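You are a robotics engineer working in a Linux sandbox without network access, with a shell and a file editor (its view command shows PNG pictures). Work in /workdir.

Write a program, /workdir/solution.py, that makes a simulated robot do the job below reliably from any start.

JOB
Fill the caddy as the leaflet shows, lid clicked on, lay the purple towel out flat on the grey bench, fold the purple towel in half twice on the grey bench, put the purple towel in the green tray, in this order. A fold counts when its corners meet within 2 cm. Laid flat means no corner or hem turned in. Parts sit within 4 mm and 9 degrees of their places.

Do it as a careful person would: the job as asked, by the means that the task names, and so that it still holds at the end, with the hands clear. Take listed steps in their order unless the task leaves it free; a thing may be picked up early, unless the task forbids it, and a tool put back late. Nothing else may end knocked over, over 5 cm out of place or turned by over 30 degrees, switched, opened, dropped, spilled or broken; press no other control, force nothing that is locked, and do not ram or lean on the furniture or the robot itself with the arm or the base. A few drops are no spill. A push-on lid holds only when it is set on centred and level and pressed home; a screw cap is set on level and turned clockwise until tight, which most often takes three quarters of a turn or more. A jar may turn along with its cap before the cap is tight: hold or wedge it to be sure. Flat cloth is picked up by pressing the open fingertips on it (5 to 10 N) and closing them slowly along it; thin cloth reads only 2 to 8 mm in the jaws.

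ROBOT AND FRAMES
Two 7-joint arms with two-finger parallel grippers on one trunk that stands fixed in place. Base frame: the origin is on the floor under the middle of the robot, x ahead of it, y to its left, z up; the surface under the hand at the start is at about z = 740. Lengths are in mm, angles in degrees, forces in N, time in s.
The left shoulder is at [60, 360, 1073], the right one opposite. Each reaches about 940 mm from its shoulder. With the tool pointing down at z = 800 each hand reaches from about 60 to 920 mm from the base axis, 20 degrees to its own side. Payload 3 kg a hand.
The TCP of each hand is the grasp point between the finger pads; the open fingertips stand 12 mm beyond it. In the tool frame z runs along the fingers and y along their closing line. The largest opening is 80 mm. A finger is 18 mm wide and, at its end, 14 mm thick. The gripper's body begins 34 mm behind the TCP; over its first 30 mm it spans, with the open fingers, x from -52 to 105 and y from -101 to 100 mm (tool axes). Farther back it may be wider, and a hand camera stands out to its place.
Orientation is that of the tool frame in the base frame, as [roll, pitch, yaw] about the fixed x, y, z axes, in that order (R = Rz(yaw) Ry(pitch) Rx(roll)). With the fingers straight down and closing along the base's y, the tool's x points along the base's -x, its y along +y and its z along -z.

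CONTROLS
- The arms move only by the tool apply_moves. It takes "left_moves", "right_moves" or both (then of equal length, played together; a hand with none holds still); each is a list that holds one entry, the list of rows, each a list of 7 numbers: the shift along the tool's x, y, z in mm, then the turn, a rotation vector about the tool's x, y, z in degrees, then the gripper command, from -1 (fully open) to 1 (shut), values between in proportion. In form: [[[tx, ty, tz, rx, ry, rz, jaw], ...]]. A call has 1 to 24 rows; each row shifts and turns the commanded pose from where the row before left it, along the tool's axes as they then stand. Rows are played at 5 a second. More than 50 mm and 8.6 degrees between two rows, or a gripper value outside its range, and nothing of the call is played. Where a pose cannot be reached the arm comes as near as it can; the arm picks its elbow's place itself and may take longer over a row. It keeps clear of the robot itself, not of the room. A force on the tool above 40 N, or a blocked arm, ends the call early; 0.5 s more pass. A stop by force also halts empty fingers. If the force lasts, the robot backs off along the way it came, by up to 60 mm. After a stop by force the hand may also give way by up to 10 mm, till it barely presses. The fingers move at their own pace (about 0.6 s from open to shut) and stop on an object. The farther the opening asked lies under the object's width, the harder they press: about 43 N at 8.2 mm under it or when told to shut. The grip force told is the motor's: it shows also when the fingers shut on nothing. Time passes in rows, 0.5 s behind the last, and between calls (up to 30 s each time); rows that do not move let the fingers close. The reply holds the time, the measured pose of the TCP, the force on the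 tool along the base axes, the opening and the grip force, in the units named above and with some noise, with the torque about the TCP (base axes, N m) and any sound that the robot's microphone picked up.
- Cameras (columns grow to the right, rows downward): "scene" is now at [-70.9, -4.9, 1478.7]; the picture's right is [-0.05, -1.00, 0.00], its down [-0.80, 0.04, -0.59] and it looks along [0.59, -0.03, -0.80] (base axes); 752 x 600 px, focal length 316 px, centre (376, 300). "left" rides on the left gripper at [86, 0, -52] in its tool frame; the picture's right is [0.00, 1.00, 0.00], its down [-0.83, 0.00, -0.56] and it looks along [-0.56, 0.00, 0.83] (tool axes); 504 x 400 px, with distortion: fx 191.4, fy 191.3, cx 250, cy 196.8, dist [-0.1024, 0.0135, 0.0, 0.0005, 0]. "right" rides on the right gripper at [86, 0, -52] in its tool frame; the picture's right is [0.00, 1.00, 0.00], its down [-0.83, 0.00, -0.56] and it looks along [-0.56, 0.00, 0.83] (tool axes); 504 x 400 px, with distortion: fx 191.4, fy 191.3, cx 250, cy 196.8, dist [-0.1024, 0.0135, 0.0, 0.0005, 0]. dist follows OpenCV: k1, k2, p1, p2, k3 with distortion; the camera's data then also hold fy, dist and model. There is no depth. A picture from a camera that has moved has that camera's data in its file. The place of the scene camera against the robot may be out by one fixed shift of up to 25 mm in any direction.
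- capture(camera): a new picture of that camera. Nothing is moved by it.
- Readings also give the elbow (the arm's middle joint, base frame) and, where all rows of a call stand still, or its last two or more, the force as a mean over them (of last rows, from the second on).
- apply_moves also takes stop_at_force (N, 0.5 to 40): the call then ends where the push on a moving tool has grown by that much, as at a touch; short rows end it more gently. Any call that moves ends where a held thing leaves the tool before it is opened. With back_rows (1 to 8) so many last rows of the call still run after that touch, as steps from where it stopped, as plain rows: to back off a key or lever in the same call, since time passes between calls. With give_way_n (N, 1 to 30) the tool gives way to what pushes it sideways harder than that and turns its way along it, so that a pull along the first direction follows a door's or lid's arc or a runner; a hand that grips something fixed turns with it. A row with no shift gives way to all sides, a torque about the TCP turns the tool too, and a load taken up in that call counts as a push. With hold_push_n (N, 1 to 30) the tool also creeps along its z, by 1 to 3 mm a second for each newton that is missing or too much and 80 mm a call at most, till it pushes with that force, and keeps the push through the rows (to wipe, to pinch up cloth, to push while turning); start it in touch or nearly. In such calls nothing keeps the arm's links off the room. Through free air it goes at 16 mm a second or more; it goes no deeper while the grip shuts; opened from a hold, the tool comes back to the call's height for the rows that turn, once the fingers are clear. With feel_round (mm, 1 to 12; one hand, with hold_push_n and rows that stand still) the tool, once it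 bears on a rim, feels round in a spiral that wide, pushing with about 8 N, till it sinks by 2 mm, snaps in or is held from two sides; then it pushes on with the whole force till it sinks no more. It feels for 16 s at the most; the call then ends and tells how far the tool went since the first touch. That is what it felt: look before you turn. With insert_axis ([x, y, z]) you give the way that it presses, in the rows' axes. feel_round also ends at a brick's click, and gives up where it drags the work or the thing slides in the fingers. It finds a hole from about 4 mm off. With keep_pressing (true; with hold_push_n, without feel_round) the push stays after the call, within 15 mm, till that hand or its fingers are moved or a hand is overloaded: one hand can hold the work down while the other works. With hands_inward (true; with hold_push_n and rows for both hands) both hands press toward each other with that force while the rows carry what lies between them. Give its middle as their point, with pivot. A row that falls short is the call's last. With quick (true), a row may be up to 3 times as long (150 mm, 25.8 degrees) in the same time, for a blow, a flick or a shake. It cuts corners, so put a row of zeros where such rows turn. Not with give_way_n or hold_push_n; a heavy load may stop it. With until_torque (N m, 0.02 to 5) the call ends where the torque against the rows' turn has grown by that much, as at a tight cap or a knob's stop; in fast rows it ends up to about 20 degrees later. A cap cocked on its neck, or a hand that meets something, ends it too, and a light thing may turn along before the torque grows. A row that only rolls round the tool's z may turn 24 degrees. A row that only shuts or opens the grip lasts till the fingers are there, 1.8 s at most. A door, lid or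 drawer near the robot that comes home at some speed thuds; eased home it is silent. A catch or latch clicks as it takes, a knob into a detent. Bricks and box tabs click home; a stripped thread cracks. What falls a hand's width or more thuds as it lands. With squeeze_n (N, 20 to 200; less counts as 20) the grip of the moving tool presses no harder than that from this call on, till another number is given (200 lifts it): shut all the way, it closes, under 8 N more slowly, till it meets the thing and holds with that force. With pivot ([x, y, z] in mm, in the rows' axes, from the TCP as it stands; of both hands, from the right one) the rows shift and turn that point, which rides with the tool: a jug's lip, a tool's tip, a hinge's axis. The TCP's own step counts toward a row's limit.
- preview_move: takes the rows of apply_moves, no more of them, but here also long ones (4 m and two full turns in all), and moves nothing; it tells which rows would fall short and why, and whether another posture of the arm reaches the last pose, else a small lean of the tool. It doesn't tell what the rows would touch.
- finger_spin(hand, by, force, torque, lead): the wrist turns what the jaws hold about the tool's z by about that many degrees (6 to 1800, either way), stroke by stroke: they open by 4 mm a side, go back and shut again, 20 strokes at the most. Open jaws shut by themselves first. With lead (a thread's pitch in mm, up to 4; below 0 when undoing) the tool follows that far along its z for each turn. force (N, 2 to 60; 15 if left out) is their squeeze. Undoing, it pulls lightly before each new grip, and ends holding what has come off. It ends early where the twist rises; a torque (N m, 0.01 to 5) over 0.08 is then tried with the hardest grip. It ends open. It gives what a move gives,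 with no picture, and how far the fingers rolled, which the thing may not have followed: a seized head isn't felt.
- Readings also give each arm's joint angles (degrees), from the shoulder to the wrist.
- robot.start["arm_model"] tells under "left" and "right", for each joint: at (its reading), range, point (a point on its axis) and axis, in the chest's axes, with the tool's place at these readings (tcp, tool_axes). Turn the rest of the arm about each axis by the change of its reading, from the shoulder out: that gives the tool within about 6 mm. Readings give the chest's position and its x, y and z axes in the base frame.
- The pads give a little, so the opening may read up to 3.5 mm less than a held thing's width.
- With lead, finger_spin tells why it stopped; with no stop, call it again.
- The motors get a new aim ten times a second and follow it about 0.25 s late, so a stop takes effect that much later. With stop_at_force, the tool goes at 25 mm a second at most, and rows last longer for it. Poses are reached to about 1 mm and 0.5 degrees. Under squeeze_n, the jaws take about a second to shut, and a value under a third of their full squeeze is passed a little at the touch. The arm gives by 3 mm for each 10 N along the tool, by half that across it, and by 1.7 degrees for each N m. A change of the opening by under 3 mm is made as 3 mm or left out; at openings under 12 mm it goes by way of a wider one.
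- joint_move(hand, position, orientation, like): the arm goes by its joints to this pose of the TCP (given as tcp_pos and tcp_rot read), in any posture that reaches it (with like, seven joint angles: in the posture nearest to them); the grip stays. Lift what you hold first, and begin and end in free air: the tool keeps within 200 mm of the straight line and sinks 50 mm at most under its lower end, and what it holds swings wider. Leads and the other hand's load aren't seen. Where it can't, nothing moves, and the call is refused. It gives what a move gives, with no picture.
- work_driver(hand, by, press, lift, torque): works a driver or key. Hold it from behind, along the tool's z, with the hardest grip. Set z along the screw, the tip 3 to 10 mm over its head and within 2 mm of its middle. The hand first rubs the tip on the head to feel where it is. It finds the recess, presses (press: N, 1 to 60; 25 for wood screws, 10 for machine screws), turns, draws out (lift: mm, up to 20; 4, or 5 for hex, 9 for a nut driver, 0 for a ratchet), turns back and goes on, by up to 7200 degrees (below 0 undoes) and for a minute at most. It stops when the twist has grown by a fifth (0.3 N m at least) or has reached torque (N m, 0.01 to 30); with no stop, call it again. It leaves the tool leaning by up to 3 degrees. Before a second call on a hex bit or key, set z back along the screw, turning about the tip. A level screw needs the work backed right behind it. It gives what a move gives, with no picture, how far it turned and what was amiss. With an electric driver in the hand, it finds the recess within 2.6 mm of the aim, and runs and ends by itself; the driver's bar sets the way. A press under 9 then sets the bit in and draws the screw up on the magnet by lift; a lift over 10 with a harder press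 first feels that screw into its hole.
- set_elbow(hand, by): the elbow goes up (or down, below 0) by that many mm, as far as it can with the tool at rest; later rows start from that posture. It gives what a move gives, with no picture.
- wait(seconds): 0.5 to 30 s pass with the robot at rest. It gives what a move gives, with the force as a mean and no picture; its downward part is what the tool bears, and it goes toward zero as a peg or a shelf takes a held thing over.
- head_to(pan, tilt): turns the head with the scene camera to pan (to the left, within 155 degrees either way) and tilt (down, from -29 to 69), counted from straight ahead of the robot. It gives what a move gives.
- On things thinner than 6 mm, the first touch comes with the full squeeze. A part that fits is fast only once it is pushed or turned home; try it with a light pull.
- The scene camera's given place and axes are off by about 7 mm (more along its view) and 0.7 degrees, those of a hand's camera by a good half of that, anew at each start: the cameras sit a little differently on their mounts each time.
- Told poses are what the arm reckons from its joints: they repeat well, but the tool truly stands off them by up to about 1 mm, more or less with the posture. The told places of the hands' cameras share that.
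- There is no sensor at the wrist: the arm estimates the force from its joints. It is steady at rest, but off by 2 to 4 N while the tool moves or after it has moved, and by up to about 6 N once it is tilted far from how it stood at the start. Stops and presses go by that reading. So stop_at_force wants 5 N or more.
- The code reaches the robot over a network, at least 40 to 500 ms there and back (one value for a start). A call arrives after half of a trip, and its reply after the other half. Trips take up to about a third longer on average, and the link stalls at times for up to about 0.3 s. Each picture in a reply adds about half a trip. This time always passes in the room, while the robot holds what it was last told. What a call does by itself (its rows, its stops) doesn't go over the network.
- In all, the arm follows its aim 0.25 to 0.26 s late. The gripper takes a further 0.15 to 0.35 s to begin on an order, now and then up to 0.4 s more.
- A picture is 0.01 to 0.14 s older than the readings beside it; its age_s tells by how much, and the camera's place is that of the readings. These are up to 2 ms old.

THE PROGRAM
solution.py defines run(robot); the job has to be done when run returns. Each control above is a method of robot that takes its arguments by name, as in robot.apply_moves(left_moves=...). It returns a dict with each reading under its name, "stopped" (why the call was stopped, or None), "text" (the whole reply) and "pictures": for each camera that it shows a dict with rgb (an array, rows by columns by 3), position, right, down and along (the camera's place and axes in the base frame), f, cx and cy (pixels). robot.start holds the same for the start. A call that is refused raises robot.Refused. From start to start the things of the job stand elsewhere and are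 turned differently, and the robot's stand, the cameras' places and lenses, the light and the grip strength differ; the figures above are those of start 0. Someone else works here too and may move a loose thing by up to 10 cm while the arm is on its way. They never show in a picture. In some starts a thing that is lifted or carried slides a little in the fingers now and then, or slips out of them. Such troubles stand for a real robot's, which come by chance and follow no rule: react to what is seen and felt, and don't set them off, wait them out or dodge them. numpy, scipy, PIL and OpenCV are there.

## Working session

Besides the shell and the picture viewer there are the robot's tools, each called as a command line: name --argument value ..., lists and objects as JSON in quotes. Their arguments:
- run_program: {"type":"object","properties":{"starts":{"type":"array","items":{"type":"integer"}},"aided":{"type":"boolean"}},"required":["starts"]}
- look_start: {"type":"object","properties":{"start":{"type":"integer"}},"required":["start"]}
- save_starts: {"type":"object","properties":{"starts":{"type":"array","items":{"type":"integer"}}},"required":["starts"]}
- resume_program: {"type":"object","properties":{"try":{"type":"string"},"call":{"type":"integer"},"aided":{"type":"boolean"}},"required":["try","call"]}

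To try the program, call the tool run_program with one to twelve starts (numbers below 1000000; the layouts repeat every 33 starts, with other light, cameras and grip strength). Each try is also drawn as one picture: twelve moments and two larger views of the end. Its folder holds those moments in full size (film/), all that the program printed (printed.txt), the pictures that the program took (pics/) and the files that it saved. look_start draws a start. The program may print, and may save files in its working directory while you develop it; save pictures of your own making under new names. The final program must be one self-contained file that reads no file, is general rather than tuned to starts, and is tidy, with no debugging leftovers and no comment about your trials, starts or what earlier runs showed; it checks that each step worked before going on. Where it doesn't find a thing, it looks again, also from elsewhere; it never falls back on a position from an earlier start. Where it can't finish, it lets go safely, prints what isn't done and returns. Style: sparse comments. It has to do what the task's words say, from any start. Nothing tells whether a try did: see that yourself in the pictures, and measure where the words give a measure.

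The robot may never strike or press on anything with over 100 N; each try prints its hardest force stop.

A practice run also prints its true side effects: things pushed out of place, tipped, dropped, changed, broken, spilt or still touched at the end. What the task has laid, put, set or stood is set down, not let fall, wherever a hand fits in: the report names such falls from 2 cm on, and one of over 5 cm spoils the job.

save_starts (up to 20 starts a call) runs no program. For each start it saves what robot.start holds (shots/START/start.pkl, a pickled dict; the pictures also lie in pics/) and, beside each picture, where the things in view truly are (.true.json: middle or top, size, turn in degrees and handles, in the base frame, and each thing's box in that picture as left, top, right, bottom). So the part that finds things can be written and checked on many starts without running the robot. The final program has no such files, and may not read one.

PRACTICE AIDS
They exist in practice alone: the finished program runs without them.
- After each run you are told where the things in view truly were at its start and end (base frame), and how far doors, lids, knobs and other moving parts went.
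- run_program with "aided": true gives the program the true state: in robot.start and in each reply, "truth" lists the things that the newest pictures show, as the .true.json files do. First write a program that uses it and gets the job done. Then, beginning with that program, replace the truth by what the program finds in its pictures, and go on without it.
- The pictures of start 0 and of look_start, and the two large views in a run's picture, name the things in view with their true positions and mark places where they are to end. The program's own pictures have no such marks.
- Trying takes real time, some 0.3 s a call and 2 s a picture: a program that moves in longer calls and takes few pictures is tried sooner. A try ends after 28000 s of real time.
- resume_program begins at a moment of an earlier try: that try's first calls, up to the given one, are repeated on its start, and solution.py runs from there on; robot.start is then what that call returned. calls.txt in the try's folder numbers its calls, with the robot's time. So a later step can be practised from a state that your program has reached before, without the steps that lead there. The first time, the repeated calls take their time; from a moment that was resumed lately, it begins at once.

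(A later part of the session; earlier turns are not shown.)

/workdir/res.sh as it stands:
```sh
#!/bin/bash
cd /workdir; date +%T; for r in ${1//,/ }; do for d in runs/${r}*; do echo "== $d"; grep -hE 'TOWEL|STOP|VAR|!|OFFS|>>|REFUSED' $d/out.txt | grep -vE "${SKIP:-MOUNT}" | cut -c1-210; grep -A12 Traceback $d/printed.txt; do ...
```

```bash
cd /workdir; cat src/60_filling.py
```

```text
FOUND = 0.4
PROBES = [(0, 0), (1.4, 0), (-1.4, 0), (0, 1.4), (0, -1.4), (2.8, 0), (-2.8, 0), (1.8, 1.8), (-1.8, 1.8), (1.8, -1.8), (-1.8, -1.8)]


class Filling:
    """Puts the parts into the caddy with the right hand."""

    def __init__(self, rig, room):
        self.hand, self.room = rig.right, room
        self.caddy, self.holder = make_caddy(), Thing("holder", [Piece(cuboid(15, 54, 0, 22), "white")])
        self.parts = {part.name: part for part in make_parts()}
        self.inside, self.views, self.closest = {}, [], None
        self.label_known = self.clicked = False

    def look(self, point, turns=()):
        """A picture from this point, by one of the given turns of the tool or else by one that is easy to reach."""
        bearing = heading(point[:2] - self.hand.chain.shoulder[:2])
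        turns = [*turns, *(down(bearing + yaw, pitch) for yaw in (0, 45, -45, 90) for pitch in (20, 35, 5))]
        self.views.append(self.room.look_from(self.hand, [eye_at(point, R) for R in turns]))
        return self.views[-1]

    # -------- the work place

    def survey(self):
        room = self.room
        room.things["unseen"] = [Prism(cuboid(300, 800, 870) + [550, 0, 0])]
        room.floors["board"] = Prism(cuboid(300, 300, BENCH + 8) + [500, -350, 0])
        self.find_caddy([vec(380, y, 1060) for y in (-310, -200, -400, -50)])
        board = self.caddy.pose * Pose([-105, 0, 0])
        room.wall = board.p[1] - 290
        room.floors["board"] = Prism(board(cuboid(165, 120, 0)))
        behind = Pose(vec(self.caddy.pose.p[:2], 0))
        room.things["behind"] = [Prism(behind(cuboid(150, 600, 810) + [235, 300, 0]))]
        room.things["behind"] += [Prism(behind(cuboid(100, 400, top) + [x + 100, 380, 0])) for x, top in ((110, 880), (135, 950), (160, 1010))]
        self.look(board([-100, 20, 270]), [down(0, 15)])
        self.place_parts(board, self.views[-2:])
        room.forget("unseen")
        self.calibrate()
        self.place_parts(self.caddy.pose * Pose([-105, 0, 0]), self.views[-6:-4])

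    def find_caddy(self, stations):
        for station in stations:
            view = self.look(station, [down(0, 10)])
            self.room.floors.pop("caddy", None)
            pose, score = self.caddy.search([view], self.room, [yawed(angle) for angle in range(-90, 90, 6)], (9, 9, 0.3, 0.2, 0.2, 6))
            if score > 0.5:
                return self.set_caddy(pose)
        raise Trouble("the caddy is not to be seen")

    def set_caddy(self, pose):
        self.caddy.pose = pose
        self.room.floors["caddy"] = Prism(pose(self.caddy.points))
        self.room.seen["caddy"] = [(self.caddy.pieces[0], pose)]
        for name, local in self.inside.items():
            self.room.note(self.parts[name], pose * local)

    def flat_caddy(self):
        return Pose(vec(self.caddy.pose.p[:2], self.room.floors["board"].top), yawed(heading(self.caddy.pose.R[:, 0])))

    def track_caddy(self, view, screens=()):
        screens = [*self.room.screens("caddy"), *screens]
        pose, score = fit(self.caddy.pieces, self.flat_caddy(), [view], (3, 3, 0.5, 0.2, 0.2, 2), screens, reaches=(5, 2.5, 1.2, 1))
        if score > 0.6:
            self.set_caddy(pose)
        return score > 0.6

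    def calibrate(self):
        """Works out how the camera sits on the hand from four views of the caddy."""
        for _ in range(2):
            stations = [Pose([x, y, 142], down(yaw, pitch)) for x, y, yaw, pitch in ((0, -20, -70, 0), (32, 0, 0, 0), (0, 20, 80, 0), (0, 0, 0, 20))]
            views = [self.room.look_from(self.hand, [self.flat_caddy() * pose, self.flat_caddy() * stations[3]]) for pose in stations]
            self.views += views
            for pieces, reaches in ((self.caddy.pieces[:1], (9, 6, 4)), (self.caddy.pieces, (2.5, 1.5, 1))):
                self.caddy.pose, score = fit(pieces, self.flat_caddy(), views, (9, 9, 0.2, 0.1, 0.1, 3), self.room.screens("caddy"), None, reaches, True)
            if score > 0.8:
                return self.set_caddy(self.caddy.pose)
            self.hand.mount = np.zeros(6)
            self.find_caddy([self.caddy.pose([-150, y, 300]) for y in (0, 100)])
        raise Trouble("the caddy cannot be measured")

    def place_parts(self, board, views):
        """A first idea of where the holder and all the parts stand."""
        room, pins = self.room, [part for part in self.parts.values() if part.pin]
        room.note(self.holder, board * Pose([-136, -60, 0]))
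        for _ in range(2):
            for part in pins:
                room.note(part, self.holder.pose * Pose([0, part.socket, 2]))
            room.note(self.holder, fit(self.holder.pieces, self.holder.pose, views, (2, 2, 0.1, 0.1, 0.1, 0.5), room.screens("holder"), reaches=(3, 1.5))[0])
        for name in ("block", "brush", "bottle", "lid", "jar"):
            part = self.parts[name]
            pose, score = part.search(views, room, part.upright(), STANDING)
            if score > 0.3:
                room.note(part, pose)

    # -------- finding a part

    def measure(self, part, views):
        """The pose that suits these views, near where the part is thought to be, and how well it does."""
        screens, pose = self.room.screens(part.name), part.pose
        if part.pin and pose.tilt < 30:
            return fit(part.pieces, pose, views, IN_SOCKET, screens, Pose(pose([0, 0, 22])), (9, 5, 2.5, 1.2, 1))
        anchor = Pose(pose(part.middle))
        seeds = [pose * Pose([0, 0, 0], yawed(angle)) for angle in ((0, -20, 20) if part.period == 90 and pose.tilt < 30 else (0,))]
        firm = max((fit(part.pieces, seed, views, STANDING, screens, anchor) for seed in seeds), key=lambda one: one[1])
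        loose = fit(part.pieces, firm[0], views, LOOSE, screens, anchor)
        return loose if loose[1] > firm[1] + 0.08 else firm

    def close_look(self, part):
        pose = part.pose
        if part.pin and pose.tilt < 30:
            side = np.sign(self.caddy.pose.p[0] - 105 - pose.p[0])
            view = self.look(vec(pose.p[:2] + [65 * side, 35], pose.p[2] + 195), [down(0, 36 if side > 0 else 10)])
        else:
            view = self.look(vec(pose(part.middle)[:2], pose(part.points)[:, 2].max() + 105), [down(self.hand.yaw, 12)])
        if self.room.floors["caddy"].aside(pose.p[None])[0] < 0:
            self.track_caddy(view)
        pose, score = self.measure(part, [view])
        if score > FOUND:
            self.closest = view
            self.room.note(part, pose)
        return score > FOUND

    def find(self, part):
        """Looks closely at a part, and all round for it if it is not where it was."""
        if part.pose is not None and self.close_look(part):
            return
        self.inside.pop(part.name, None)
        self.room.forget(part.name)
        self.label_known &= part.name != "bottle"
        self.room.things["unseen"] = [Prism(cuboid(300, 800, BENCH + 36 + part.height) + [550, 0, 0])]
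        stations = [self.flat_caddy()([x, y, 280]) for x, y in ((-170, -40), (-110, 80), (-10, 0), (-200, 120), (-110, 270), (-130, -110))]
        views = [self.look(stations[0], [down(0, 20)])]
        try:
            for station in stations[1:]:
                views.append(self.look(station, [down(0, 20)]))
                if not self.track_caddy(views[-1]) and station is stations[2]:
                    self.find_caddy(stations[:2])
                ways = [(part.upright(), STANDING, 0.1)] + [(part.toppled(), LOOSE, 0)] * (part.name not in ("block", "lid"))
                found = [(*part.search(views[-2:], self.room, turns, spread), favour) for turns, spread, favour in ways]
                pose, score, _ = max(found, key=lambda one: one[1] + one[2])
                if score > 0.3:
                    self.room.note(part, pose)
                    if self.close_look(part):
                        return
                    self.room.forget(part.name)
        finally:
            self.room.forget("unseen")
        part.pose = None
        raise Trouble(f"the {part.name} is not to be seen")

    def find_label(self, bottle):
        """Turns the bottle's frame so that the face with the label is the one at -x."""
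        patch = np.c_[np.full(25, -12.5), lattice((-6, 6), (11, 23), step=3)]
        faces = [bottle.pose * Pose([0, 0, 0], yawed(angle)) for angle in range(0, 360, 90)]
        screens, paleness = self.room.screens(), [[] for _ in faces]
        views = [view for view in self.views[-40:] if norm(view.camera().p - bottle.pose.p) < 260]
        for corner in (45, 225, 135, 315, None):
            for view in views:
                pose, score = fit(bottle.pieces, bottle.pose, [view], (1, 1, 0.1, 0.1, 0.1, 1), self.room.screens("bottle"), reaches=(2,))
                for face, values in zip(faces, paleness):
                    points = (pose * bottle.pose.inv() * face)(patch)
                    if score > 0.35 and area(view.pixels(points)[hull_order(view.pixels(points))]) > 40 and view.shows(points, screens).all():
                        values.append(np.mean(view.sample(view.sat, view.pixels(points)[None])) < 0.42)
            votes = [np.mean(values) if values else 0.5 for values in paleness]
            if max(votes) > 0.7 or sorted(votes)[2] < 0.3 < max(votes):
                self.room.note(bottle, faces[int(np.argmax(votes))])
                self.label_known = True
                return
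            if corner is not None:
                away = heading(bottle.pose.R[:, 0]) + corner
                views = [self.look(bottle.pose([0, 0, 150]) + vec(100 * toward(away), 0), [down(away + 180, 0)])]
        raise Trouble("the bottle's label is not to be seen")

    def targets(self, part):
        """The poses in which a part is rightly in the caddy, in the caddy's frame."""
        seat = part.seat if part.name != "lid" else self.inside["jar"].p + [0, 0, 29]
        return [Pose(seat, yawed(angle)) for angle in part.turns]

    def in_place(self, part):
        local = self.caddy.pose.inv() * part.pose
        miss = local(part.middle) - self.targets(part)[0](part.middle)
        askew = abs(wrap(heading(local.R[:, 0]), 360 / len(part.turns))) if part.period else 0
        proven = {"lid": self.clicked, "bottle": self.label_known}.get(part.name, True)
        return proven and norm(miss[:2]) < 3.5 and abs(miss[2]) < 2.8 and max(local.tilt, askew) < 7

    # -------- moving a part

    def strain(self, pose, grasp, but):
        clear = self.room.clearance(pose(gripper_points(grasp.opening)), but)
        facing = wrap(heading(np.cross(pose.R[:, 1], UP)) - 45) + 45
        return np.inf if clear < 1.5 else 15 - min(clear, 15) + 30 * (clear < 3) + 0.02 * abs(facing)

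    def awkwardness(self, hand, pose):
        twist = self.room.posture_for(hand, [pose.shifted(60 * UP), pose])[1]
        return 0 if twist < TAME else 6 + twist / 20

    def grasps(self, part):
        lying = part.pose.tilt > 45
        pitches = (45, 60, 75, 90, -45) if lying else (0, 12, 22, 32, 42, 52, -15, -30)
        for pitch, (yaw, shift, width), higher in itertools.product(pitches, part.grasps, (0, 10, 20) if part.pin and not lying else (0,)):
            grasp = Grasp(part, yaw, shift, width, pitch, higher)
            if lying:
                pick = part.pose * grasp.tool
                if abs(pick.R[2, 1]) > 0.12 or pick.R[2, 2] > -0.6:
                    continue
                fingers = pick(gripper_points(grasp.opening))
                grasp.tool = part.pose.inv() * pick.shifted(UP * max(0, (self.room.level(fingers) + 1.2 - fingers[:, 2]).max()))
            yield grasp

    def plan(self, hand, part, goals):
        """The easiest grasp with which the part can be picked up and brought to one of the goals: its cost, itself, and that goal."""
        but, best, tries = [part.name, "jar" if part.name == "lid" else ""], (np.inf, None, None), 0
        picks = [(grasp.cost + self.strain(part.pose * grasp.tool, grasp, [part.name]), grasp) for grasp in self.grasps(part)]
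        for cost, grasp in sorted(picks, key=lambda one: one[0]):
            if cost >= best[0] - 2 or tries > 12:
                break
            pick = part.pose * grasp.tool
            cost += self.awkwardness(hand, pick)
            if cost < best[0]:
                tries += best[1] is not None
                costs = [cost + self.strain(goal * grasp.tool, grasp, but) + 0.02 * norm(pick.offset_to(goal * grasp.tool)[3:]) for goal in goals]
                for i in np.argsort(costs)[:4]:
                    if costs[i] < best[0]:
                        best = min(best, (costs[i] + self.awkwardness(hand, goals[i] * grasp.tool), grasp, goals[i]), key=lambda plan: plan[0])
        return best

    def free_places(self, part):
        board = self.room.floors["board"]
        places = lattice(*zip(board.hull.min(0), board.hull.max(0)), step=12)
        prisms = self.room.obstacles([part.name]) + [self.room.floors["caddy"]]
        space = np.min([prism.aside(places) for prism in prisms] + [-1.6 * board.aside(places)], axis=0)
        return [Pose(vec(places[space.argmax()], board.top), yawed(angle)) for angle in ANY_WAY]

    def still_there(self, part, view):
        pose, score = self.measure(part, [self.closest, view])
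        there = score > 0.3 and self.measure(part, [view])[1] > 0.2 and norm(pose(part.middle) - part.pose(part.middle)) < 4
        if there and (part.pin or part.pose.tilt > 1):
            self.room.note(part, pose)
        return there

    def pick_up(self, hand, part, grasp):
        """Returns the part's pose in the tool's frame, or None if it was not caught."""
        room = self.room
        pick = part.pose * grasp.tool
        rise = part.pose(part.points)[:, 2].max() + 12 - pick(gripper_points(0))[:, 2].min()
        hand.jaws(grasp.opening)
        room.travel(hand, pick.shifted(rise * UP), [pick], 12, [part.name])
        if hand is self.hand and not self.still_there(part, hand.look()):
            return None
        pick = part.pose * grasp.tool
        hand.settle(pick.shifted(rise * UP))
        if hand.move(pick, stop_at_force=8)["stopped"] and hand.pose.p[2] > pick.p[2] + 3:
            hand.move(pick.shifted(rise * UP))
            return None
        hand.settle(pick)
        held = grasp.tool.inv().shifted(hand.pose.inv()(pick.p) * [1, 0, 1])
        hand.jaws(grasp.shut, grasp.shut)
        if not grasp.holds(hand):
            self.let_go(hand, part, grasp)
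            return None
        self.inside.pop(part.name, None)
        room.forget(part.name)
        hand.load = held(part.points)
        hand.move(pick.shifted((45 if part.pin else 22) * UP), mm=16)
        return held

    def in_hand(self, part, grasp, held, view):
        """Where the part really is in the fingers, which squash it a little, and how well it was seen."""
        tool, squash = view.tool, [1, min(1.0, (self.hand.gap + 1) / grasp.width), 1]
        pieces = [Piece(held.inv()(held(piece.points) * squash), piece.colour) for piece in part.pieces]
        spread = (1.5, 0.3, 1.5, 0.3, 1.5, 2 if part.name == "bottle" else 0.3)
        pose, score = fit(pieces, tool * held, [view], spread, self.room.screens(), tool, (5, 2.5, 1.2, 1))
        return tool.inv() * pose, score

    def let_go(self, hand, part, grasp):
        hand.load = np.empty((0, 3))
        hand.move((hand.pose.shifted(0.3 * UP), hand.opening), *[(hand.pose.shifted(0.3 * UP), grasp.opening)] * 3)
        hand.move(hand.aim.shifted((part.height - part.grip + 20) * UP), mm=20)

    def set_down(self, hand, part, grasp, held, goal):
        put = goal * held.inv()
        self.room.travel(hand, put.shifted((28 if part.pin else 12) * UP), [put], 12, mm=30)
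        if grasp.holds(hand):
            hand.move(put.shifted(-4 * UP), mm=4, stop_at_force=6)
        self.room.note(part, goal)
        self.let_go(hand, part, grasp)

    def put_in(self, part, grasp, held, target):
        """Carries the part to its pocket and lowers it in, trying round about where it meets the rim."""
        hand, room = self.hand, self.room
        clear = (14 if part.name == "lid" else part.depth + 6) * UP
        if part.pin:
            seen, score = self.in_hand(part, grasp, held, hand.look())
            held = seen if score > 0.3 else held
        for _ in range(3):
            put = self.caddy.pose * target * held.inv()
            if grasp.holds(hand):
                room.travel(hand, put.shifted(clear), [put], 12, ["jar"] * (part.name == "lid"), 30)
            if not grasp.holds(hand):
                break
            view = hand.look()
            if self.track_caddy(view, [(piece, view.tool * held) for piece in part.pieces if piece.solid]):
                break
            self.find_caddy([self.flat_caddy()([-150, y, 300]) for y in (0, 100)])
        if not grasp.holds(hand):
            part.pose = None
            return self.let_go(hand, part, grasp)
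        seen, score = self.in_hand(part, grasp, held, view)
        if score > 0.3 and part.name != "stick" and (part.pin or norm(seen.p - held.p) > 1.5):
            held = seen
        put = self.caddy.pose * target * held.inv()
        sideways = put.R[:, 1]
        for ahead, aside in PROBES:
            trial = put.shifted(ahead * np.cross(sideways, UP) + aside * sideways)
            hand.move(trial.shifted(clear))
            hand.settle(trial.shifted(clear), 0.4)
            hand.move(trial.shifted(-UP), mm=3, stop_at_force=6)
            if part.name == "lid" or hand.pose.p[2] < put.p[2] + 4:
                break
            hand.move(hand.aim.shifted(4 * UP))
        else:
            hand.move(put.shifted(clear))
            return self.put_back(part, grasp, held)
        if part.name == "lid":
            self.press_lid()
        if part.name == "stick":
            self.lean(hand.pose * held)
        self.inside[part.name] = Pose(vec((self.caddy.pose.inv() * hand.pose * held).p[:2], target.p[2]), target.R)
        room.note(part, self.caddy.pose * self.inside[part.name])
        self.let_go(hand, part, grasp)

    def put_back(self, part, grasp, held):
        goals = [self.holder.pose * Pose([0, part.socket, 2], yawed(angle)) for angle in part.turns] if part.pin else self.free_places(part)
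        self.set_down(self.hand, part, grasp, held, min(goals, key=lambda goal: self.strain(goal * held.inv(), grasp, [part.name])))

    def press_lid(self):
        hand = self.hand
        way = (hand.aim.R.T @ -UP).tolist()
        self.clicked = "snap" in hand.move(*[hand.aim] * 12, hold_push_n=28, insert_axis=way)["text"]
        if not self.clicked:
            hand.move(hand.pose.shifted(UP))
            self.clicked = "snap" in hand.move(*[hand.aim] * 4, hold_push_n=28, feel_round=4, insert_axis=way)["text"]

    def lean(self, stick):
        """Rests the stick lightly on the rim of its wide hole, so that it cannot fall over to the far side."""
        hand = self.hand
        sideways = hand.pose.R[:, 1]
        rim = Pose(stick([0, 0, 24]))
        hand.move((rim * Pose(1.6 * sideways, turn(1.8 * np.cross(UP, sideways))) * rim.inv() * hand.pose).shifted(0.3 * UP))

    def transfer(self, part):
        """Takes the part to its pocket if that can be done in one go, else to a free place on the board."""
        hand, helper = self.hand, self.hand.rig.left
        cost, grasp, goal = np.inf, None, None
        if part.name == "bottle" and part.pose.tilt < 45 and not self.label_known:
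            self.find_label(part)
        if part.name != "bottle" or self.label_known:
            cost, grasp, goal = self.plan(hand, part, [self.caddy.pose * target for target in self.targets(part)])
        direct = True
        for other, extra in ((hand, 20), (helper, 45)):
            if cost > extra + 20 and not part.pin:
                plan = self.plan(other, part, self.free_places(part))
                if plan[0] + extra < cost:
                    hand, direct, (cost, grasp, goal) = other, False, (plan[0] + extra, *plan[1:])
        if grasp is None:
            raise Trouble(f"there is no room to grasp the {part.name}")
        if hand is helper:
            self.room.travel(self.hand, Pose(self.hand.chain.shoulder + [560, -40, 90], down(0)))
        try:
            held = self.pick_up(hand, part, grasp)
            if held is not None and direct:
                self.put_in(part, grasp, held, self.caddy.pose.inv() * goal)
            elif held is not None:
                self.set_down(hand, part, grasp, held, goal)
        finally:
            if len(hand.load):
                hand.move(hand.aim.at_height(BENCH + 10), mm=5, stop_at_force=6)
                self.let_go(hand, part, grasp)
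            if hand is helper:
                self.room.park(helper)

    def install(self, part):
        if part.name == "lid" and "jar" not in self.inside:
            raise Trouble("the jar is not in the caddy")
        for tries_left in range(6, -1, -1):
            self.find(part)
            if self.in_place(part):
                self.inside[part.name] = self.caddy.pose.inv() * part.pose
                return
            if tries_left:
                self.transfer(part)
        raise Trouble(f"the {part.name} does not sit in its place")

    def run(self):
        self.survey()
        waiting, troubles = list(self.parts.values()), {}
        for _ in range(2):
            for part in waiting[:]:
                try:
                    self.install(part)
                    waiting.remove(part)
                except Trouble as trouble:
                    troubles[part.name] = str(trouble)
        if waiting:
            raise Trouble(", ".join(troubles[part.name] for part in waiting))
```

```bash
cd /workdir; for f in aid th h1 hooks f1 guard pv; do echo "#### $f"; cat dev/$f.py; done
```

```text
#### aid


# ---- dev aids
import time, pickle
T0 = time.time()
LOG = []
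TAG = ['']
_call = Rig.call
SKIP = ('t:', 'left_', 'right_', 'chest', 'head pan', 'taken', 'hardest', 'stops so')
def _traced(self, control, **kw):
    try:
        r = _call(self, control, **kw)
    except Exception as e:
        print('   REFUSED', control, e, flush=True); raise
    self.n = getattr(self, 'n', 0) + 1
    if control == 'capture':
        LOG.append((TAG[0], kw['camera'], dict(r), {k: v for k, v in self.state.items() if k not in ('pictures', 'arm_model')}))
        return r
    if not VERBOSE[0]: return r
    hs = [h for h in ('left', 'right') if h + '_moves' in kw or kw.get('hand') == h]
    opts = {k: v for k, v in kw.items() if not k.endswith('_moves') and k not in ('hand', 'position', 'orientation', 'like')}
    s = self.state
    print('#%d' % self.n, TAG[0], control[:5], opts or '', 't=%.1f' % s['t'], 'STOP' if r.get('stopped') else '',
          *['| %s p%s f%s gap %.1f gf %.0f q%s e%d' % (h[0], s[h + '_tcp_pos'], [round(x) for x in s[h + '_wrist_force']], s[h + '_finger_gap'], s[h + '_grasp_force'], [round(x) for x in s[h + '_joint angles']], s[h + '_elbow'][1]) for h in hs], 'real %.0f' % (time.time() - T0), flush=True)
    for l in r['text'].split('\n'):
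        if l.strip() and not l.startswith(SKIP) and 'joints allow' not in l: print('   !', l.split('; the commanded')[0][:400], flush=True)
    return r
VERBOSE = [True]
Rig.call = _traced
def tag(t): TAG[0] = t
def truth(r, name):
    for t in r.get('truth', []):
        if t['name'] == name and ('centre' in t or 'box' in t): return t
def save_log(name='log.pkl'): pickle.dump(LOG, open(name, 'wb'))
_init = Rig.__init__
def _resume_init(self, robot):
    if 'left_tcp_pos' not in robot.start or 'arm_model' not in robot.start:
        st = dict(robot.wait(seconds=0.5)); st['arm_model'] = pickle.loads(bytes.fromhex(ARM_MODEL)); robot.start = st
    _init(self, robot)
Rig.__init__ = _resume_init
ARM_MODEL = '80027d71002858040000006c65667471017d7102285802000000617471035d71042847403cb5c28f5c28f647403e1eb851eb851f473fe6b851eb851eb847405560000000000047bfd33333333333334740501147ae147ae147403d70a3d70a3d7165580500000072616e676571055d7106285d71072847c064800000000000474064800000000000655d71082847c058c00000000000474058c00000000000655d71092847c064800000000000474064800000000000655d710a28474018000000000000474065c00000000000655d710b2847c064800000000000474064800000000000655d710c2847c040800000000000474066600000000000655d710d2847c06a20000000000047405dc0000000000065655805000000706f696e74710e5d710f285d71102847404e000000000000474076800000000000470000000000000000655d71112847404e000000000000474076800000000000470000000000000000655d711228474068e33333333333474071bccccccccccd47407114cccccccccd655d71132847407053333333333347406f13333333333347406cfccccccccccd655d7114284740828e666666666647404e8ccccccccccd47406189999999999a655d7115284740828e666666666647404e8ccccccccccd47406189999999999a655d711628474084f4cccccccccd47403199999999999a474040c00000000000656558040000006178697371175d7118285d71192847000000000000000047000000000000000047bff0000000000000655d711a28473fdebedfa43fe5c9473fec10624dd2f1aa470000000000000000655d711b2847bfdc2a9930be0ded473fcedc5d6388659547bfebae147ae147ae655d711c28473fdf58e219652bd4473febe5c91d14e3bd47bf79652bd3c36113655d711d2847bfe91d14e3bcd35b473fdc6a7ef9db22d1473fdbac710cb295ea655d711e28473fdf79a6b50b0f28473febdcc63f14120647bf56f0068db8bac7655d711f2847bf4d7dbf487fcb92473f6205bc01a36e2f473ff000000000000065655806000000736c6964657371205d7121288989898989898965580300000074637071225d712328474084f5999999999a4740314ccccccccccd47c050a00000000000655809000000746f6f6c5f6178657371245d7125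285d71262847bff0000000000000473f33a92a3055326147bf4d7dbf487fcb92655d712728473f33a92a30553261473ff000000000000047bf6205bc01a36e2f655d712828473f4d7dbf487fcb9247bf6205bc01a36e2f47bff00000000000006565755805000000726967687471297d712a2868035d712b2847bfe6b851eb851eb847c03635c28f5c28f6473fc0a3d70a3d70a44740618fae147ae148473faeb851eb851eb847404edeb851eb851f47bfe33333333333336568055d712c285d712d2847c064800000000000474064800000000000655d712e2847c058c00000000000474058c00000000000655d712f2847c064800000000000474064800000000000655d713028474018000000000000474065c00000000000655d71312847c064800000000000474064800000000000655d71322847c040800000000000474066600000000000655d71332847c06a20000000000047405dc000000000006565680e5d7134285d71352847404e00000000000047c076800000000000470000000000000000655d71362847404e00000000000047c076800000000000470000000000000000655d71372847c04dc0000000000047c076680000000000474072480000000000655d713828474030e6666666666647c07674cccccccccd4740743b3333333333655d713928474078a1999999999a47c076b3333333333347406ad00000000000655d713a28474078a1999999999a47c076b3333333333347406ad00000000000655d713b2847407e21999999999a47c076c3333333333347405ad9999999999a656568175d713c285d713d28470000000000000000470000000000000000473ff0000000000000655d713e28473f8999999999999a473fefff2e48e8a71e470000000000000000655d713f2847bfd832ca57a786c2473f73404ea4a8c155473feda027525460aa655d714028473f85182a9930be0e473fefff2e48e8a71e47bf4d7dbf487fcb92655d714128473fec2de00d1b717647bf8374bc6a7ef9db47bfde52bd3c361134655d714228473f85e9e1b089a027473fefff2e48e8a71e470000000000000000655d71432847bf33a92a3055326147000000000000000047bff0000000000000656568205d714428898989898989896568225d71452847407e21999999999a47c076c3333333333347401d99999999999a6568245d7146285d71472847bff0000000000000473f33a92a30553261473f33a92a30553261655d714828473f33a92a30553261473ff0000000000000470000000000000000655d71492847bf33a92a3055326147000000000000000047bff0000000000000656575752e'
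import os, re, builtins
START = int(re.search(r'start(\d+)', os.getcwd()).group(1)) if re.search(r'start(\d+)', os.getcwd()) else 0
_out = open('out.txt', 'w')
def print(*a, flush=True): builtins.print(*a, file=_out, flush=True)
RUN = int(re.search(r'(\d+)_start', os.getcwd()).group(1)) if re.search(r'(\d+)_start', os.getcwd()) else 0
#### th
def tt(r=None):
    t = truth(r or LOG[-1][2], 'purple towel')
    return (np.array(t['own_corners']), t['lies_open'], t['top_z']) if t else (None, 0, 0)
def thook(name, after=None):
    f = getattr(Folding, name)
    def g(self, *a, **k):
        old = TAG[0]; TAG[0] = (old + ' ' + name).strip()
        try:
            r = f(self, *a, **k)
            if after: after(self, r, *a)
            return r
        except (Slip, Trouble) as e:
            print('>> FAIL', TAG[0], repr(e), [h.gap for h in self.hands]); raise
        finally: TAG[0] = old
    setattr(Folding, name, g)
def ii(a): return str(np.round(a).astype(int).tolist()).replace(' ', '')
def _see(self, r, *a):
    c, lo, top = tt(); s = '%s y%.0f b%.0f a%.2f' % (ii(r.size), r.yaw, r.bluntness(), area(r.edge) / LENGTH / WIDTH)
    if c is not None:
        d = (c[:, :2] - c[1, :2]) @ r.axes
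        if lo < 0.35: s += ' | PACK B%s C%s D%s z%s spread %.0f' % (ii(d[2]), ii(d[3]), ii(d[0]), ii(c[[1, 2, 3, 0], 2] - 740), max(norm(p - q) for p in d for q in d))
        elif r.size[0] < 200: s += ' | STRIP right %s left %s z%s' % (ii(d[2]), ii(d[3] - d[0]), ii(c[2:, 2] - 740))
        elif lo > 0.6: s += ' | FLAT %s near %.0f' % (ii(c - [self.near, self.middle, 740]), self.near)
    print('>> SEE #%d' % self.rig.n, s, lo, top - 740)
thook('see_towel', _see)
def _tray(s, r):
    t = truth(LOG[-1][2], 'green tray'); print('TRAY', r.size, t and (r.centre - t['centre'][:2], round(wrap(r.yaw - t['yaw'], 90), 1)))
thook('see_tray', _tray)
thook('unmoved', lambda s, r, h: r or print('>> MOVED'))
thook('pinch', lambda s, r, g, *a: print('GAPS', TAG[0], [h.gap for h in g]))
for n in ('spread', 'shake_out', 'fold_across', 'fold_along', 'draw_in', 'recover'): thook(n)
_c2 = Rig.call
WALL = [None]
def _live(self, control, **kw):
    r = _c2(self, control, **kw)
    if control != 'capture' and TAG[0]:
        c = tt(r)[0]
        if c is not None: print('     live', ii(c), tt(r)[2])
        if WALL[0]:
            m = self.right.chain.outermost(self.right.joints) - WALL[0].wall
            if m < 12: print('>> WALL #%d' % self.n, round(m))
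    return r
Rig.call = _live

_carry = Folding.carry
def carry(self, ways, mm, least=1.3):
    if 'caddy' in self.room.floors:
        for h, w in ways.items():
            m = min(self.room.clearance(p(gripper_points(10)), ['behind']) for p in w)
            if m < 12: print('>> CLEAR', TAG[0], h.name, round(m))
    try: return _carry(self, ways, mm, least)
    finally:
        e = max(norm(h.pose.offset_to(h.aim)[:3]) for h in ways)
        if e > 5: print('>> SHORT', TAG[0], round(e))
Folding.carry = carry
#### h1
VARS = {
 1: dict(t2=31), 2: dict(t2=38), 5: dict(t2=41, t3=25), 10: dict(lean2=0, z2=65, on2=-15), 13: dict(lean2=25, z2=50, on2=5, t3=37),
 19: dict(e1=-10.5), 20: dict(e1=-7), 32: dict(), 22: dict(),
}
def run(robot):
    rig = Rig(robot); room = Room(rig); F = Filling(rig, room)
    Folding.V.update(VARS.get(START % 33, {})); print('>> VAR', VARS.get(START % 33))
    try:
        room.park(rig.left)
        F.survey(); WALL[0] = room
        Folding(rig, room).run()
    except Trouble as e: print('>> TROUBLE', e)
#### hooks
NAMES = dict(jar='hand cream jar', lid='cream jar lid', block='sanding block', bottle='nail oil bottle', file='nail file', stick='cuticle stick', brush='dusting brush', pen='dotting pen')
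np.set_printoptions(precision=1, suppress=True, linewidth=200)
def last_truth(name):
    for t in LOG[-1][2].get('truth', []):
        if t['name'] == name and 'centre' in t: return t
def ypr(R): return '%d/%d' % (heading(np.cross(R[:, 1], UP)), np.degrees(np.arctan2(R[2, 0], -R[2, 2])))
def hook(cls, name, after=None):
    f = getattr(cls, name)
    def g(self, *a, **k):
        old = TAG[0]; p = next((x for x in a if isinstance(x, Thing)), None)
        TAG[0] = ((p.name + ' ') if p else '') + name
        try:
            r = f(self, *a, **k)
            if after: after(self, r, *a)
            return r
        except Trouble as e:
            print('>> TROUBLE', TAG[0], e); raise
        finally: TAG[0] = old
    setattr(cls, name, g)
def _close(self, r, part):
    t = last_truth(NAMES[part.name]); c = last_truth('wooden caddy'); s = ''
    if t and part.pose is not None:
        s = 'err %s tilt %.1f/%s' % (part.pose(part.middle) - t['centre'], part.pose.tilt, t['tilt'])
        if part.period: s += ' yaw %.1f' % wrap(heading(part.pose.R[:, 0]) - t['yaw'] - 90, 360 if part.name == 'bottle' and self.label_known else part.period)
        if c: s += ' true miss %s' % (np.array(t['centre']) - c['centre'] - part.seat - part.middle + [0, 0, 14])
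    print('>> CLOSE', part.name, r, '%.2f' % SCORE[0], s)
SCORE = [0]
_measure = Filling.measure
def measure(self, part, views):
    r = _measure(self, part, views); SCORE[0] = r[1]
    if 'still' in TAG[0]: print('   measure', len(views), '%.2f' % r[1], r[0](part.middle) - part.pose(part.middle), 'tilt %.1f' % r[0].tilt)
    return r
Filling.measure = measure
hook(Filling, 'close_look', _close)
hook(Filling, 'calibrate', lambda s, r: print('>> MOUNT', s.hand.mount, s.caddy.pose.p))
hook(Filling, 'plan', lambda s, r, h, p, g: print('>> PLAN', p.name, h.name, '%.0f' % r[0], r[1] and (ypr((p.pose * r[1].tool).R), ypr((r[2] * r[1].tool).R), r[1].width, r[1].tool.p)))
hook(Filling, 'in_hand', lambda s, r, p, g, held, v: print('>> INHAND', p.name, '%.2f' % r[1], 'foot', r[0].p - held.p, 'turn', turn_of(r[0].R @ held.R.T)))
hook(Filling, 'still_there', lambda s, r, *a: r or print('>> NOT THERE'))
hook(Filling, 'pick_up', lambda s, r, h, p, g: r is None and print('>> MISSED', p.name))
for n in ('survey', 'find', 'find_label', 'put_in', 'set_down', 'put_back', 'press_lid', 'lean', 'let_go', 'install', 'find_caddy'): hook(Filling, n)
_track = Filling.track_caddy
def track(self, view, screens=()):
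    old = self.caddy.pose; r = _track(self, view, screens); print('   caddy', r, old.offset_to(self.caddy.pose)); return r
Filling.track_caddy = track
#### f1
def run(robot):
    rig = Rig(robot); room = Room(rig); F = Filling(rig, room)
    try:
        room.park(rig.left)
        print('>> LEFT OVER', F.run())
        room.look_from(rig.right, [eye_at(F.caddy.pose([-40, 0, 240]), down(0, 20))])
        c = last_truth('wooden caddy'); C = Pose([*c['centre'][:2], 748], yawed(c['yaw'] + 90))
        for p in F.parts.values():
            t = last_truth(NAMES[p.name]); print('>> END', p.name, t and (C.inv()(t['centre']) - p.seat - p.middle, t['tilt'], t['yaw']))
    finally:
        save_log()
#### guard
_run = run
def run(robot):
    import traceback
    try: _run(robot)
    except Exception:
        print('>> CRASH', ' | '.join(l.strip() for l in traceback.format_exc().split('\n')[-7:] if l.strip() and '~' not in l and '^' not in l))
    finally: save_log()
#### pv
"""pv.py RUNDIR [tag-substrings] : crops round the towel"""
import sys,pickle,cv2,numpy as np,glob
from off import tile
ims=[]
for d in [x for p in sys.argv[1].split(',') for x in sorted(glob.glob('/workdir/runs/%s*'%p))]:
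    for tag,cam,rep,rd in pickle.load(open(d+'/log.pkl','rb')):
        if len(sys.argv)>2 and not any(s in tag for s in sys.argv[2].split(',')): continue
        im=rep['pictures'][cam]['rgb'][...,::-1].copy()
        t=[t for t in rep.get('truth',[]) if t['name']=='purple towel' and 'box' in t]
        if t:
            l,tp,r,b=t[0]['box']; h=int(max(r-l,b-tp)/2+15); c=((l+r)/2,(tp+b)/2); im=cv2.getRectSubPix(im,(2*h,2*h),c)
        im=cv2.resize(im,(300,300),interpolation=cv2.INTER_CUBIC); im=np.clip(im*min(2,230/np.percentile(im,97)),0,255).astype(np.uint8)
        cv2.putText(im,d.split('/')[-1].replace('_start',' ')+' '+tag,(4,16),0,.5,(0,255,0),1); ims.append(im)
tile(ims,int(sys.argv[3]) if len(sys.argv)>3 else 4)
```

run_program --starts '[1,2,5,10]' --aided true

```text
start 1: the program ran to its end; ended at 170 s after 86 calls; force stops 0; side effects: none; picture: runs/043_start1/film.png
truly, at the start (base frame, mm): hand cream jar middle [460.0, -186.0, 765.0], turned -140.0 degrees; nail oil bottle middle [390.0, -272.0, 781.0], turned 7.0 degrees; sanding block middle [296.0, -214.0, 760.0], turned -22.0 degrees; nail file middle [316.0, -275.0, 805.0], turned -90.0 degrees; cuticle stick middle [317.0, -312.0, 805.0], turned -90.0 degrees; dotting pen middle [318.0, -352.0, 806.0], turned -90.0 degrees; dusting brush middle [474.0, -287.0, 787.0], turned 163.0 degrees; cream jar lid middle [388.0, -213.0, 754.0], turned -90.0 degrees; purple towel middle [444.0, 48.0, 754.0], its own corners [[460.0, 60.0, 743.0], [557.0, -28.0, 746.0], [390.0, -109.0, 743.0], [325.0, 146.0, 743.0]], 48% lying open; grey bench top [648.0, 52.0, 740.0], turned -90.0 degrees; green tray top [421.0, 373.0, 744.0], turned -103.0 degrees; wooden caddy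 middle [558.0, -253.0, 762.0], turned -90.0 degrees; caddy work board middle [453.0, -253.0, 755.0], turned -90.0 degrees; caddy leaflet middle [795.0, 15.0, 873.0], turned -105.0 degrees; green tray middle [421.0, 373.0, 749.0], turned -103.0 degrees; laundry bin middle [801.0, -373.0, 770.0], turned -70.0 degrees
truly, at the end (base frame, mm): hand cream jar middle [460.0, -186.0, 765.0], turned -140.0 degrees; nail oil bottle middle [390.0, -272.0, 781.0], turned 7.0 degrees; sanding block middle [296.0, -214.0, 760.0], turned -22.0 degrees; nail file middle [316.0, -275.0, 805.0], turned -90.0 degrees; cuticle stick middle [317.0, -312.0, 805.0], turned -90.0 degrees; dotting pen middle [318.0, -352.0, 806.0], turned -90.0 degrees; dusting brush middle [474.0, -287.0, 787.0], turned 163.0 degrees; cream jar lid middle [388.0, -213.0, 754.0], turned -90.0 degrees; purple towel middle [424.0, 371.0, 757.0], its own corners [[329.0, 333.0, 765.0], [332.0, 332.0, 747.0], [343.0, 324.0, 752.0], [334.0, 313.0, 760.0]], 28% lying open; grey bench top [648.0, 52.0, 740.0], turned -90.0 degrees; green tray top [421.0, 373.0, 744.0], turned -103.0 degrees; green tray middle [421.0, 373.0, 749.0], turned -103.0 degrees; caddy work board middle [453.0, -253.0, 755.0], turned -90.0 degrees; wooden caddy middle [558.0, -253.0, 762.0], turned -90.0 degrees; pink t-shirt middle [762.0, 486.0, 775.0], its own corners (two of the hem, then the upper outer ends) [[786.0, 426.0, 741.0], [739.0, 476.0, 741.0], [772.0, 593.0, 741.0], [800.0, 510.0, 741.0]], the middle of its top edge [783.0, 502.0, 817.0], 17% lying open

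start 2: the program ran to its end; ended at 169 s after 84 calls; force stops 0; side effects: none; picture: runs/043_start2/film.png
truly, at the start (base frame, mm): hand cream jar middle [453.0, -173.0, 765.0], turned -90.0 degrees; nail oil bottle middle [467.0, -333.0, 781.0], turned 31.0 degrees; sanding block middle [312.0, -219.0, 760.0], turned -17.0 degrees; nail file middle [316.0, -275.0, 805.0], turned -90.0 degrees; cuticle stick middle [317.0, -312.0, 805.0], turned -90.0 degrees; dotting pen middle [318.0, -352.0, 806.0], turned -90.0 degrees; dusting brush middle [399.0, -278.0, 787.0], turned -48.0 degrees; cream jar lid middle [388.0, -213.0, 754.0], turned -90.0 degrees; purple towel middle [444.0, 48.0, 754.0], its own corners [[460.0, 60.0, 743.0], [557.0, -28.0, 746.0], [390.0, -109.0, 743.0], [325.0, 146.0, 743.0]], 48% lying open; grey bench top [648.0, 52.0, 740.0], turned -90.0 degrees; green tray top [485.0, 397.0, 744.0], turned -112.0 degrees; wooden caddy middle [558.0, -253.0, 762.0], turned -90.0 degrees; caddy work board middle [453.0, -253.0, 755.0], turned -90.0 degrees; green tray middle [485.0, 397.0, 749.0], turned -112.0 degrees; laundry bin middle [800.0, -341.0, 770.0], turned -89.0 degrees; caddy leaflet middle [792.0, 26.0, 873.0], turned -79.0 degrees
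truly, at the end (base frame, mm): hand cream jar middle [453.0, -173.0, 765.0], turned -90.0 degrees; nail oil bottle middle [467.0, -333.0, 781.0], turned 31.0 degrees; sanding block middle [312.0, -219.0, 760.0], turned -17.0 degrees; nail file middle [316.0, -275.0, 805.0], turned -90.0 degrees; cuticle stick middle [317.0, -312.0, 805.0], turned -90.0 degrees; dotting pen middle [318.0, -352.0, 806.0], turned -90.0 degrees; dusting brush middle [399.0, -278.0, 787.0], turned -48.0 degrees; cream jar lid middle [388.0, -213.0, 754.0], turned -90.0 degrees; purple towel middle [486.0, 401.0, 757.0], its own corners [[378.0, 371.0, 764.0], [393.0, 396.0, 748.0], [401.0, 387.0, 752.0], [381.0, 355.0, 749.0]], 30% lying open; grey bench top [648.0, 52.0, 740.0], turned -90.0 degrees; green tray top [485.0, 397.0, 744.0], turned -112.0 degrees; green tray middle [485.0, 397.0, 749.0], turned -112.0 degrees; pink t-shirt middle [762.0, 486.0, 775.0], its own corners (two of the hem, then the upper outer ends) [[786.0, 426.0, 741.0], [739.0, 476.0, 741.0], [772.0, 593.0, 741.0], [800.0, 510.0, 741.0]], the middle of its top edge [783.0, 502.0, 817.0], 17% lying open; caddy work board middle [453.0, -253.0, 755.0], turned -90.0 degrees; wooden caddy middle [558.0, -253.0, 762.0], turned -90.0 degrees

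start 5: the program ran to its end; ended at 175 s after 83 calls; force stops 0; side effects: none; picture: runs/043_start5/film.png
truly, at the start (base frame, mm): hand cream jar middle [453.0, -173.0, 765.0], turned -90.0 degrees; nail oil bottle middle [475.0, -234.0, 781.0], turned 158.0 degrees; sanding block middle [436.0, -507.0, 752.0], turned 179.0 degrees; nail file middle [316.0, -275.0, 805.0], turned -90.0 degrees; cuticle stick middle [317.0, -312.0, 805.0], turned -90.0 degrees; dotting pen middle [318.0, -352.0, 806.0], turned -90.0 degrees; dusting brush middle [442.0, -357.0, 787.0], turned 81.0 degrees; cream jar lid middle [383.0, -178.0, 754.0], turned -103.0 degrees; purple towel middle [444.0, 48.0, 754.0], its own corners [[460.0, 60.0, 743.0], [557.0, -28.0, 746.0], [390.0, -109.0, 743.0], [325.0, 146.0, 743.0]], 48% lying open; grey bench top [648.0, 52.0, 740.0], turned -90.0 degrees; green tray top [420.0, 343.0, 744.0], turned -85.0 degrees; caddy leaflet middle [792.0, 103.0, 873.0], turned -97.0 degrees; wooden caddy middle [558.0, -253.0, 762.0], turned -90.0 degrees; green tray middle [420.0, 343.0, 749.0], turned -85.0 degrees; caddy work board middle [453.0, -253.0, 755.0], turned -90.0 degrees
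truly, at the end (base frame, mm): hand cream jar middle [453.0, -173.0, 765.0], turned -90.0 degrees; nail oil bottle middle [475.0, -234.0, 781.0], turned 158.0 degrees; sanding block middle [436.0, -507.0, 752.0], turned 179.0 degrees; nail file middle [316.0, -275.0, 805.0], turned -90.0 degrees; cuticle stick middle [317.0, -312.0, 805.0], turned -90.0 degrees; dotting pen middle [318.0, -352.0, 806.0], turned -90.0 degrees; dusting brush middle [442.0, -357.0, 787.0], turned 81.0 degrees; cream jar lid middle [383.0, -178.0, 754.0], turned -103.0 degrees; purple towel middle [411.0, 339.0, 756.0], its own corners [[332.0, 264.0, 763.0], [334.0, 290.0, 747.0], [339.0, 284.0, 752.0], [339.0, 248.0, 747.0]], 30% lying open; grey bench top [648.0, 52.0, 740.0], turned -90.0 degrees; green tray top [420.0, 343.0, 744.0], turned -85.0 degrees; green tray middle [420.0, 343.0, 749.0], turned -85.0 degrees; caddy work board middle [453.0, -253.0, 755.0], turned -90.0 degrees; wooden caddy middle [558.0, -253.0, 762.0], turned -90.0 degrees; pink t-shirt middle [762.0, 486.0, 775.0], its own corners (two of the hem, then the upper outer ends) [[786.0, 426.0, 741.0], [739.0, 476.0, 741.0], [772.0, 593.0, 741.0], [800.0, 510.0, 741.0]], the middle of its top edge [783.0, 502.0, 817.0], 17% lying open; caddy leaflet middle [792.0, 103.0, 873.0], turned -97.0 degrees

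start 10: the program ran to its end; ended at 168 s after 88 calls; force stops 0; side effects: none; picture: runs/043_start10/film.png
truly, at the start (base frame, mm): hand cream jar middle [453.0, -173.0, 765.0], turned -90.0 degrees; nail oil bottle middle [477.0, -251.0, 781.0], turned 44.0 degrees; sanding block middle [292.0, -179.0, 760.0], turned 28.0 degrees; nail file middle [316.0, -275.0, 805.0], turned -90.0 degrees; cuticle stick middle [316.0, -312.0, 805.0], turned -90.0 degrees; dotting pen middle [318.0, -352.0, 806.0], turned -90.0 degrees; dusting brush middle [403.0, -303.0, 787.0], turned -35.0 degrees; cream jar lid middle [388.0, -213.0, 754.0], turned -90.0 degrees; purple towel middle [444.0, 48.0, 754.0], its own corners [[460.0, 60.0, 743.0], [557.0, -28.0, 746.0], [390.0, -109.0, 743.0], [326.0, 146.0, 743.0]], 48% lying open; grey bench top [648.0, 52.0, 740.0], turned -90.0 degrees; green tray top [469.0, 380.0, 744.0], turned -99.0 degrees; caddy leaflet middle [796.0, -27.0, 873.0], turned -106.0 degrees; wooden caddy middle [558.0, -253.0, 762.0], turned -90.0 degrees; caddy work board middle [453.0, -253.0, 755.0], turned -90.0 degrees; green tray middle [469.0, 380.0, 749.0], turned -99.0 degrees
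truly, at the end (base frame, mm): hand cream jar middle [453.0, -173.0, 765.0], turned -90.0 degrees; nail oil bottle middle [477.0, -251.0, 781.0], turned 44.0 degrees; sanding block middle [292.0, -179.0, 760.0], turned 28.0 degrees; nail file middle [316.0, -275.0, 805.0], turned -90.0 degrees; cuticle stick middle [316.0, -312.0, 805.0], turned -90.0 degrees; dotting pen middle [318.0, -352.0, 806.0], turned -90.0 degrees; dusting brush middle [403.0, -303.0, 787.0], turned -35.0 degrees; cream jar lid middle [388.0, -213.0, 754.0], turned -90.0 degrees; purple towel middle [468.0, 387.0, 757.0], its own corners [[377.0, 340.0, 766.0], [378.0, 351.0, 748.0], [388.0, 341.0, 752.0], [378.0, 325.0, 754.0]], 27% lying open; grey bench top [648.0, 52.0, 740.0], turned -90.0 degrees; green tray top [469.0, 380.0, 744.0], turned -99.0 degrees; green tray middle [469.0, 380.0, 749.0], turned -99.0 degrees; caddy work board middle [453.0, -253.0, 755.0], turned -90.0 degrees; pink t-shirt middle [762.0, 485.0, 775.0], its own corners (two of the hem, then the upper outer ends) [[786.0, 425.0, 741.0], [739.0, 476.0, 741.0], [772.0, 593.0, 741.0], [801.0, 510.0, 741.0]], the middle of its top edge [784.0, 501.0, 817.0], 17% lying open; wooden caddy middle [558.0, -253.0, 762.0], turned -90.0 degrees
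```

```bash
cd /workdir; ./res.sh 043 see_towel 4; grep -h GAPS runs/043*/out.txt
```

```text
01:08:28
== runs/043_start1
>> VAR {'t2': 31}
>> SEE #19 [236,248] y26 b52 a0.47 0.48 42.0
>> SEE #38 [338,279] y-0 b7 a1.00 | FLAT [[306,136,6],[299,-142,4],[-35,-138,3],[-30,134,3]] near 288 1.0 7.0
>> SEE #54 [170,285] y-0 b11 a0.50 | STRIP right [12,-7] left [3,-10] z[8,9] 0.53 19.0
>> SEE #66 [180,153] y-1 b15 a0.28 | PACK B[11,-7] C[4,-20] D[0,-4] z[4,8,16,22] spread 20 0.28 38.0
>> WALL #67 9
>> WALL #68 9
>> WALL #70 9
>> WALL #71 9
>> WALL #72 9
>> WALL #73 9
>> WALL #74 9
>> WALL #76 9
>> WALL #77 9
>> WALL #78 9
>> WALL #79 9
>> WALL #80 9
>> WALL #81 9
>> WALL #82 9
>> WALL #83 9
>> WALL #84 9
>> WALL #85 9
>> SEE #86 [174,149] y-14 b13 a0.27 | PACK B[13,-5] C[6,-18] D[-3,0] z[7,12,20,25] spread 21 0.28 40.0
== runs/043_start10
>> VAR {'lean2': 0, 'z2': 65, 'on2': -15}
>> SEE #19 [236,248] y26 b52 a0.47 0.48 42.0
>> SEE #38 [338,280] y1 b7 a1.00 | FLAT [[305,148,4],[312,-130,4],[-25,-139,3],[-32,132,3]] near 290 1.0 7.0
>> SEE #54 [170,288] y-1 b15 a0.51 | STRIP right [13,-10] left [5,-13] z[7,9] 0.52 20.0
>> SEE #66 [177,156] y2 b12 a0.27 | PACK B[13,-10] C[7,-27] D[5,-11] z[5,8,9,23] spread 28 0.28 33.0
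>> SEE #88 [174,154] y-9 b10 a0.27 | PACK B[11,-8] C[4,-26] D[1,-11] z[8,12,14,26] spread 26 0.27 40.0
== runs/043_start2
>> VAR {'t2': 38}
>> SEE #19 [236,248] y26 b52 a0.47 0.48 42.0
>> SEE #38 [337,279] y1 b4 a1.00 | FLAT [[300,148,4],[302,-130,4],[-35,-132,3],[-36,142,3]] near 289 1.0 7.0
>> SEE #54 [170,284] y-2 b11 a0.50 | STRIP right [9,-6] left [4,-8] z[8,9] 0.52 18.0
>> SEE #66 [177,164] y-1 b13 a0.30 | PACK B[9,-7] C[5,-40] D[-2,-27] z[3,8,10,19] spread 40 0.29 35.0
>> SEE #84 [180,163] y-25 b10 a0.30 | PACK B[11,-5] C[6,-42] D[-3,-29] z[8,12,9,24] spread 43 0.3 35.0
== runs/043_start5
>> VAR {'t2': 41, 't3': 25}
>> SEE #19 [237,248] y26 b52 a0.47 0.48 42.0
>> SEE #38 [339,279] y-1 b6 a1.00 | FLAT [[309,142,4],[303,-135,5],[-33,-131,3],[-27,142,3]] near 287 1.0 8.0
>> SEE #54 [167,286] y0 b8 a0.50 | STRIP right [6,-8] left [3,-7] z[6,9] 0.53 17.0
>> SEE #66 [175,165] y-0 b11 a0.30 | PACK B[5,-8] C[3,-41] D[-2,-26] z[3,8,11,18] spread 41 0.3 28.0
>> SEE #83 [174,159] y2 b12 a0.29 | PACK B[5,-6] C[3,-42] D[-3,-26] z[7,12,7,23] spread 42 0.3 35.0
GAPS spread pinch [4.3, 4.3]
GAPS fold_across pinch [4.3, 4.3]
GAPS fold_along pinch [5.4]
GAPS draw_in pinch [9.4]
GAPS spread pinch [4.2, 4.2]
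GAPS fold_across pinch [4.5, 4.5]
GAPS fold_along pinch [5.0]
GAPS draw_in pinch [8.4]
GAPS spread pinch [4.0, 4.5]
GAPS fold_across pinch [4.5, 4.2]
GAPS fold_along pinch [6.7]
GAPS draw_in pinch [8.2]
GAPS spread pinch [4.8, 4.4]
GAPS fold_across pinch [4.8, 4.4]
GAPS fold_along pinch [7.1]
GAPS draw_in pinch [7.1]
```

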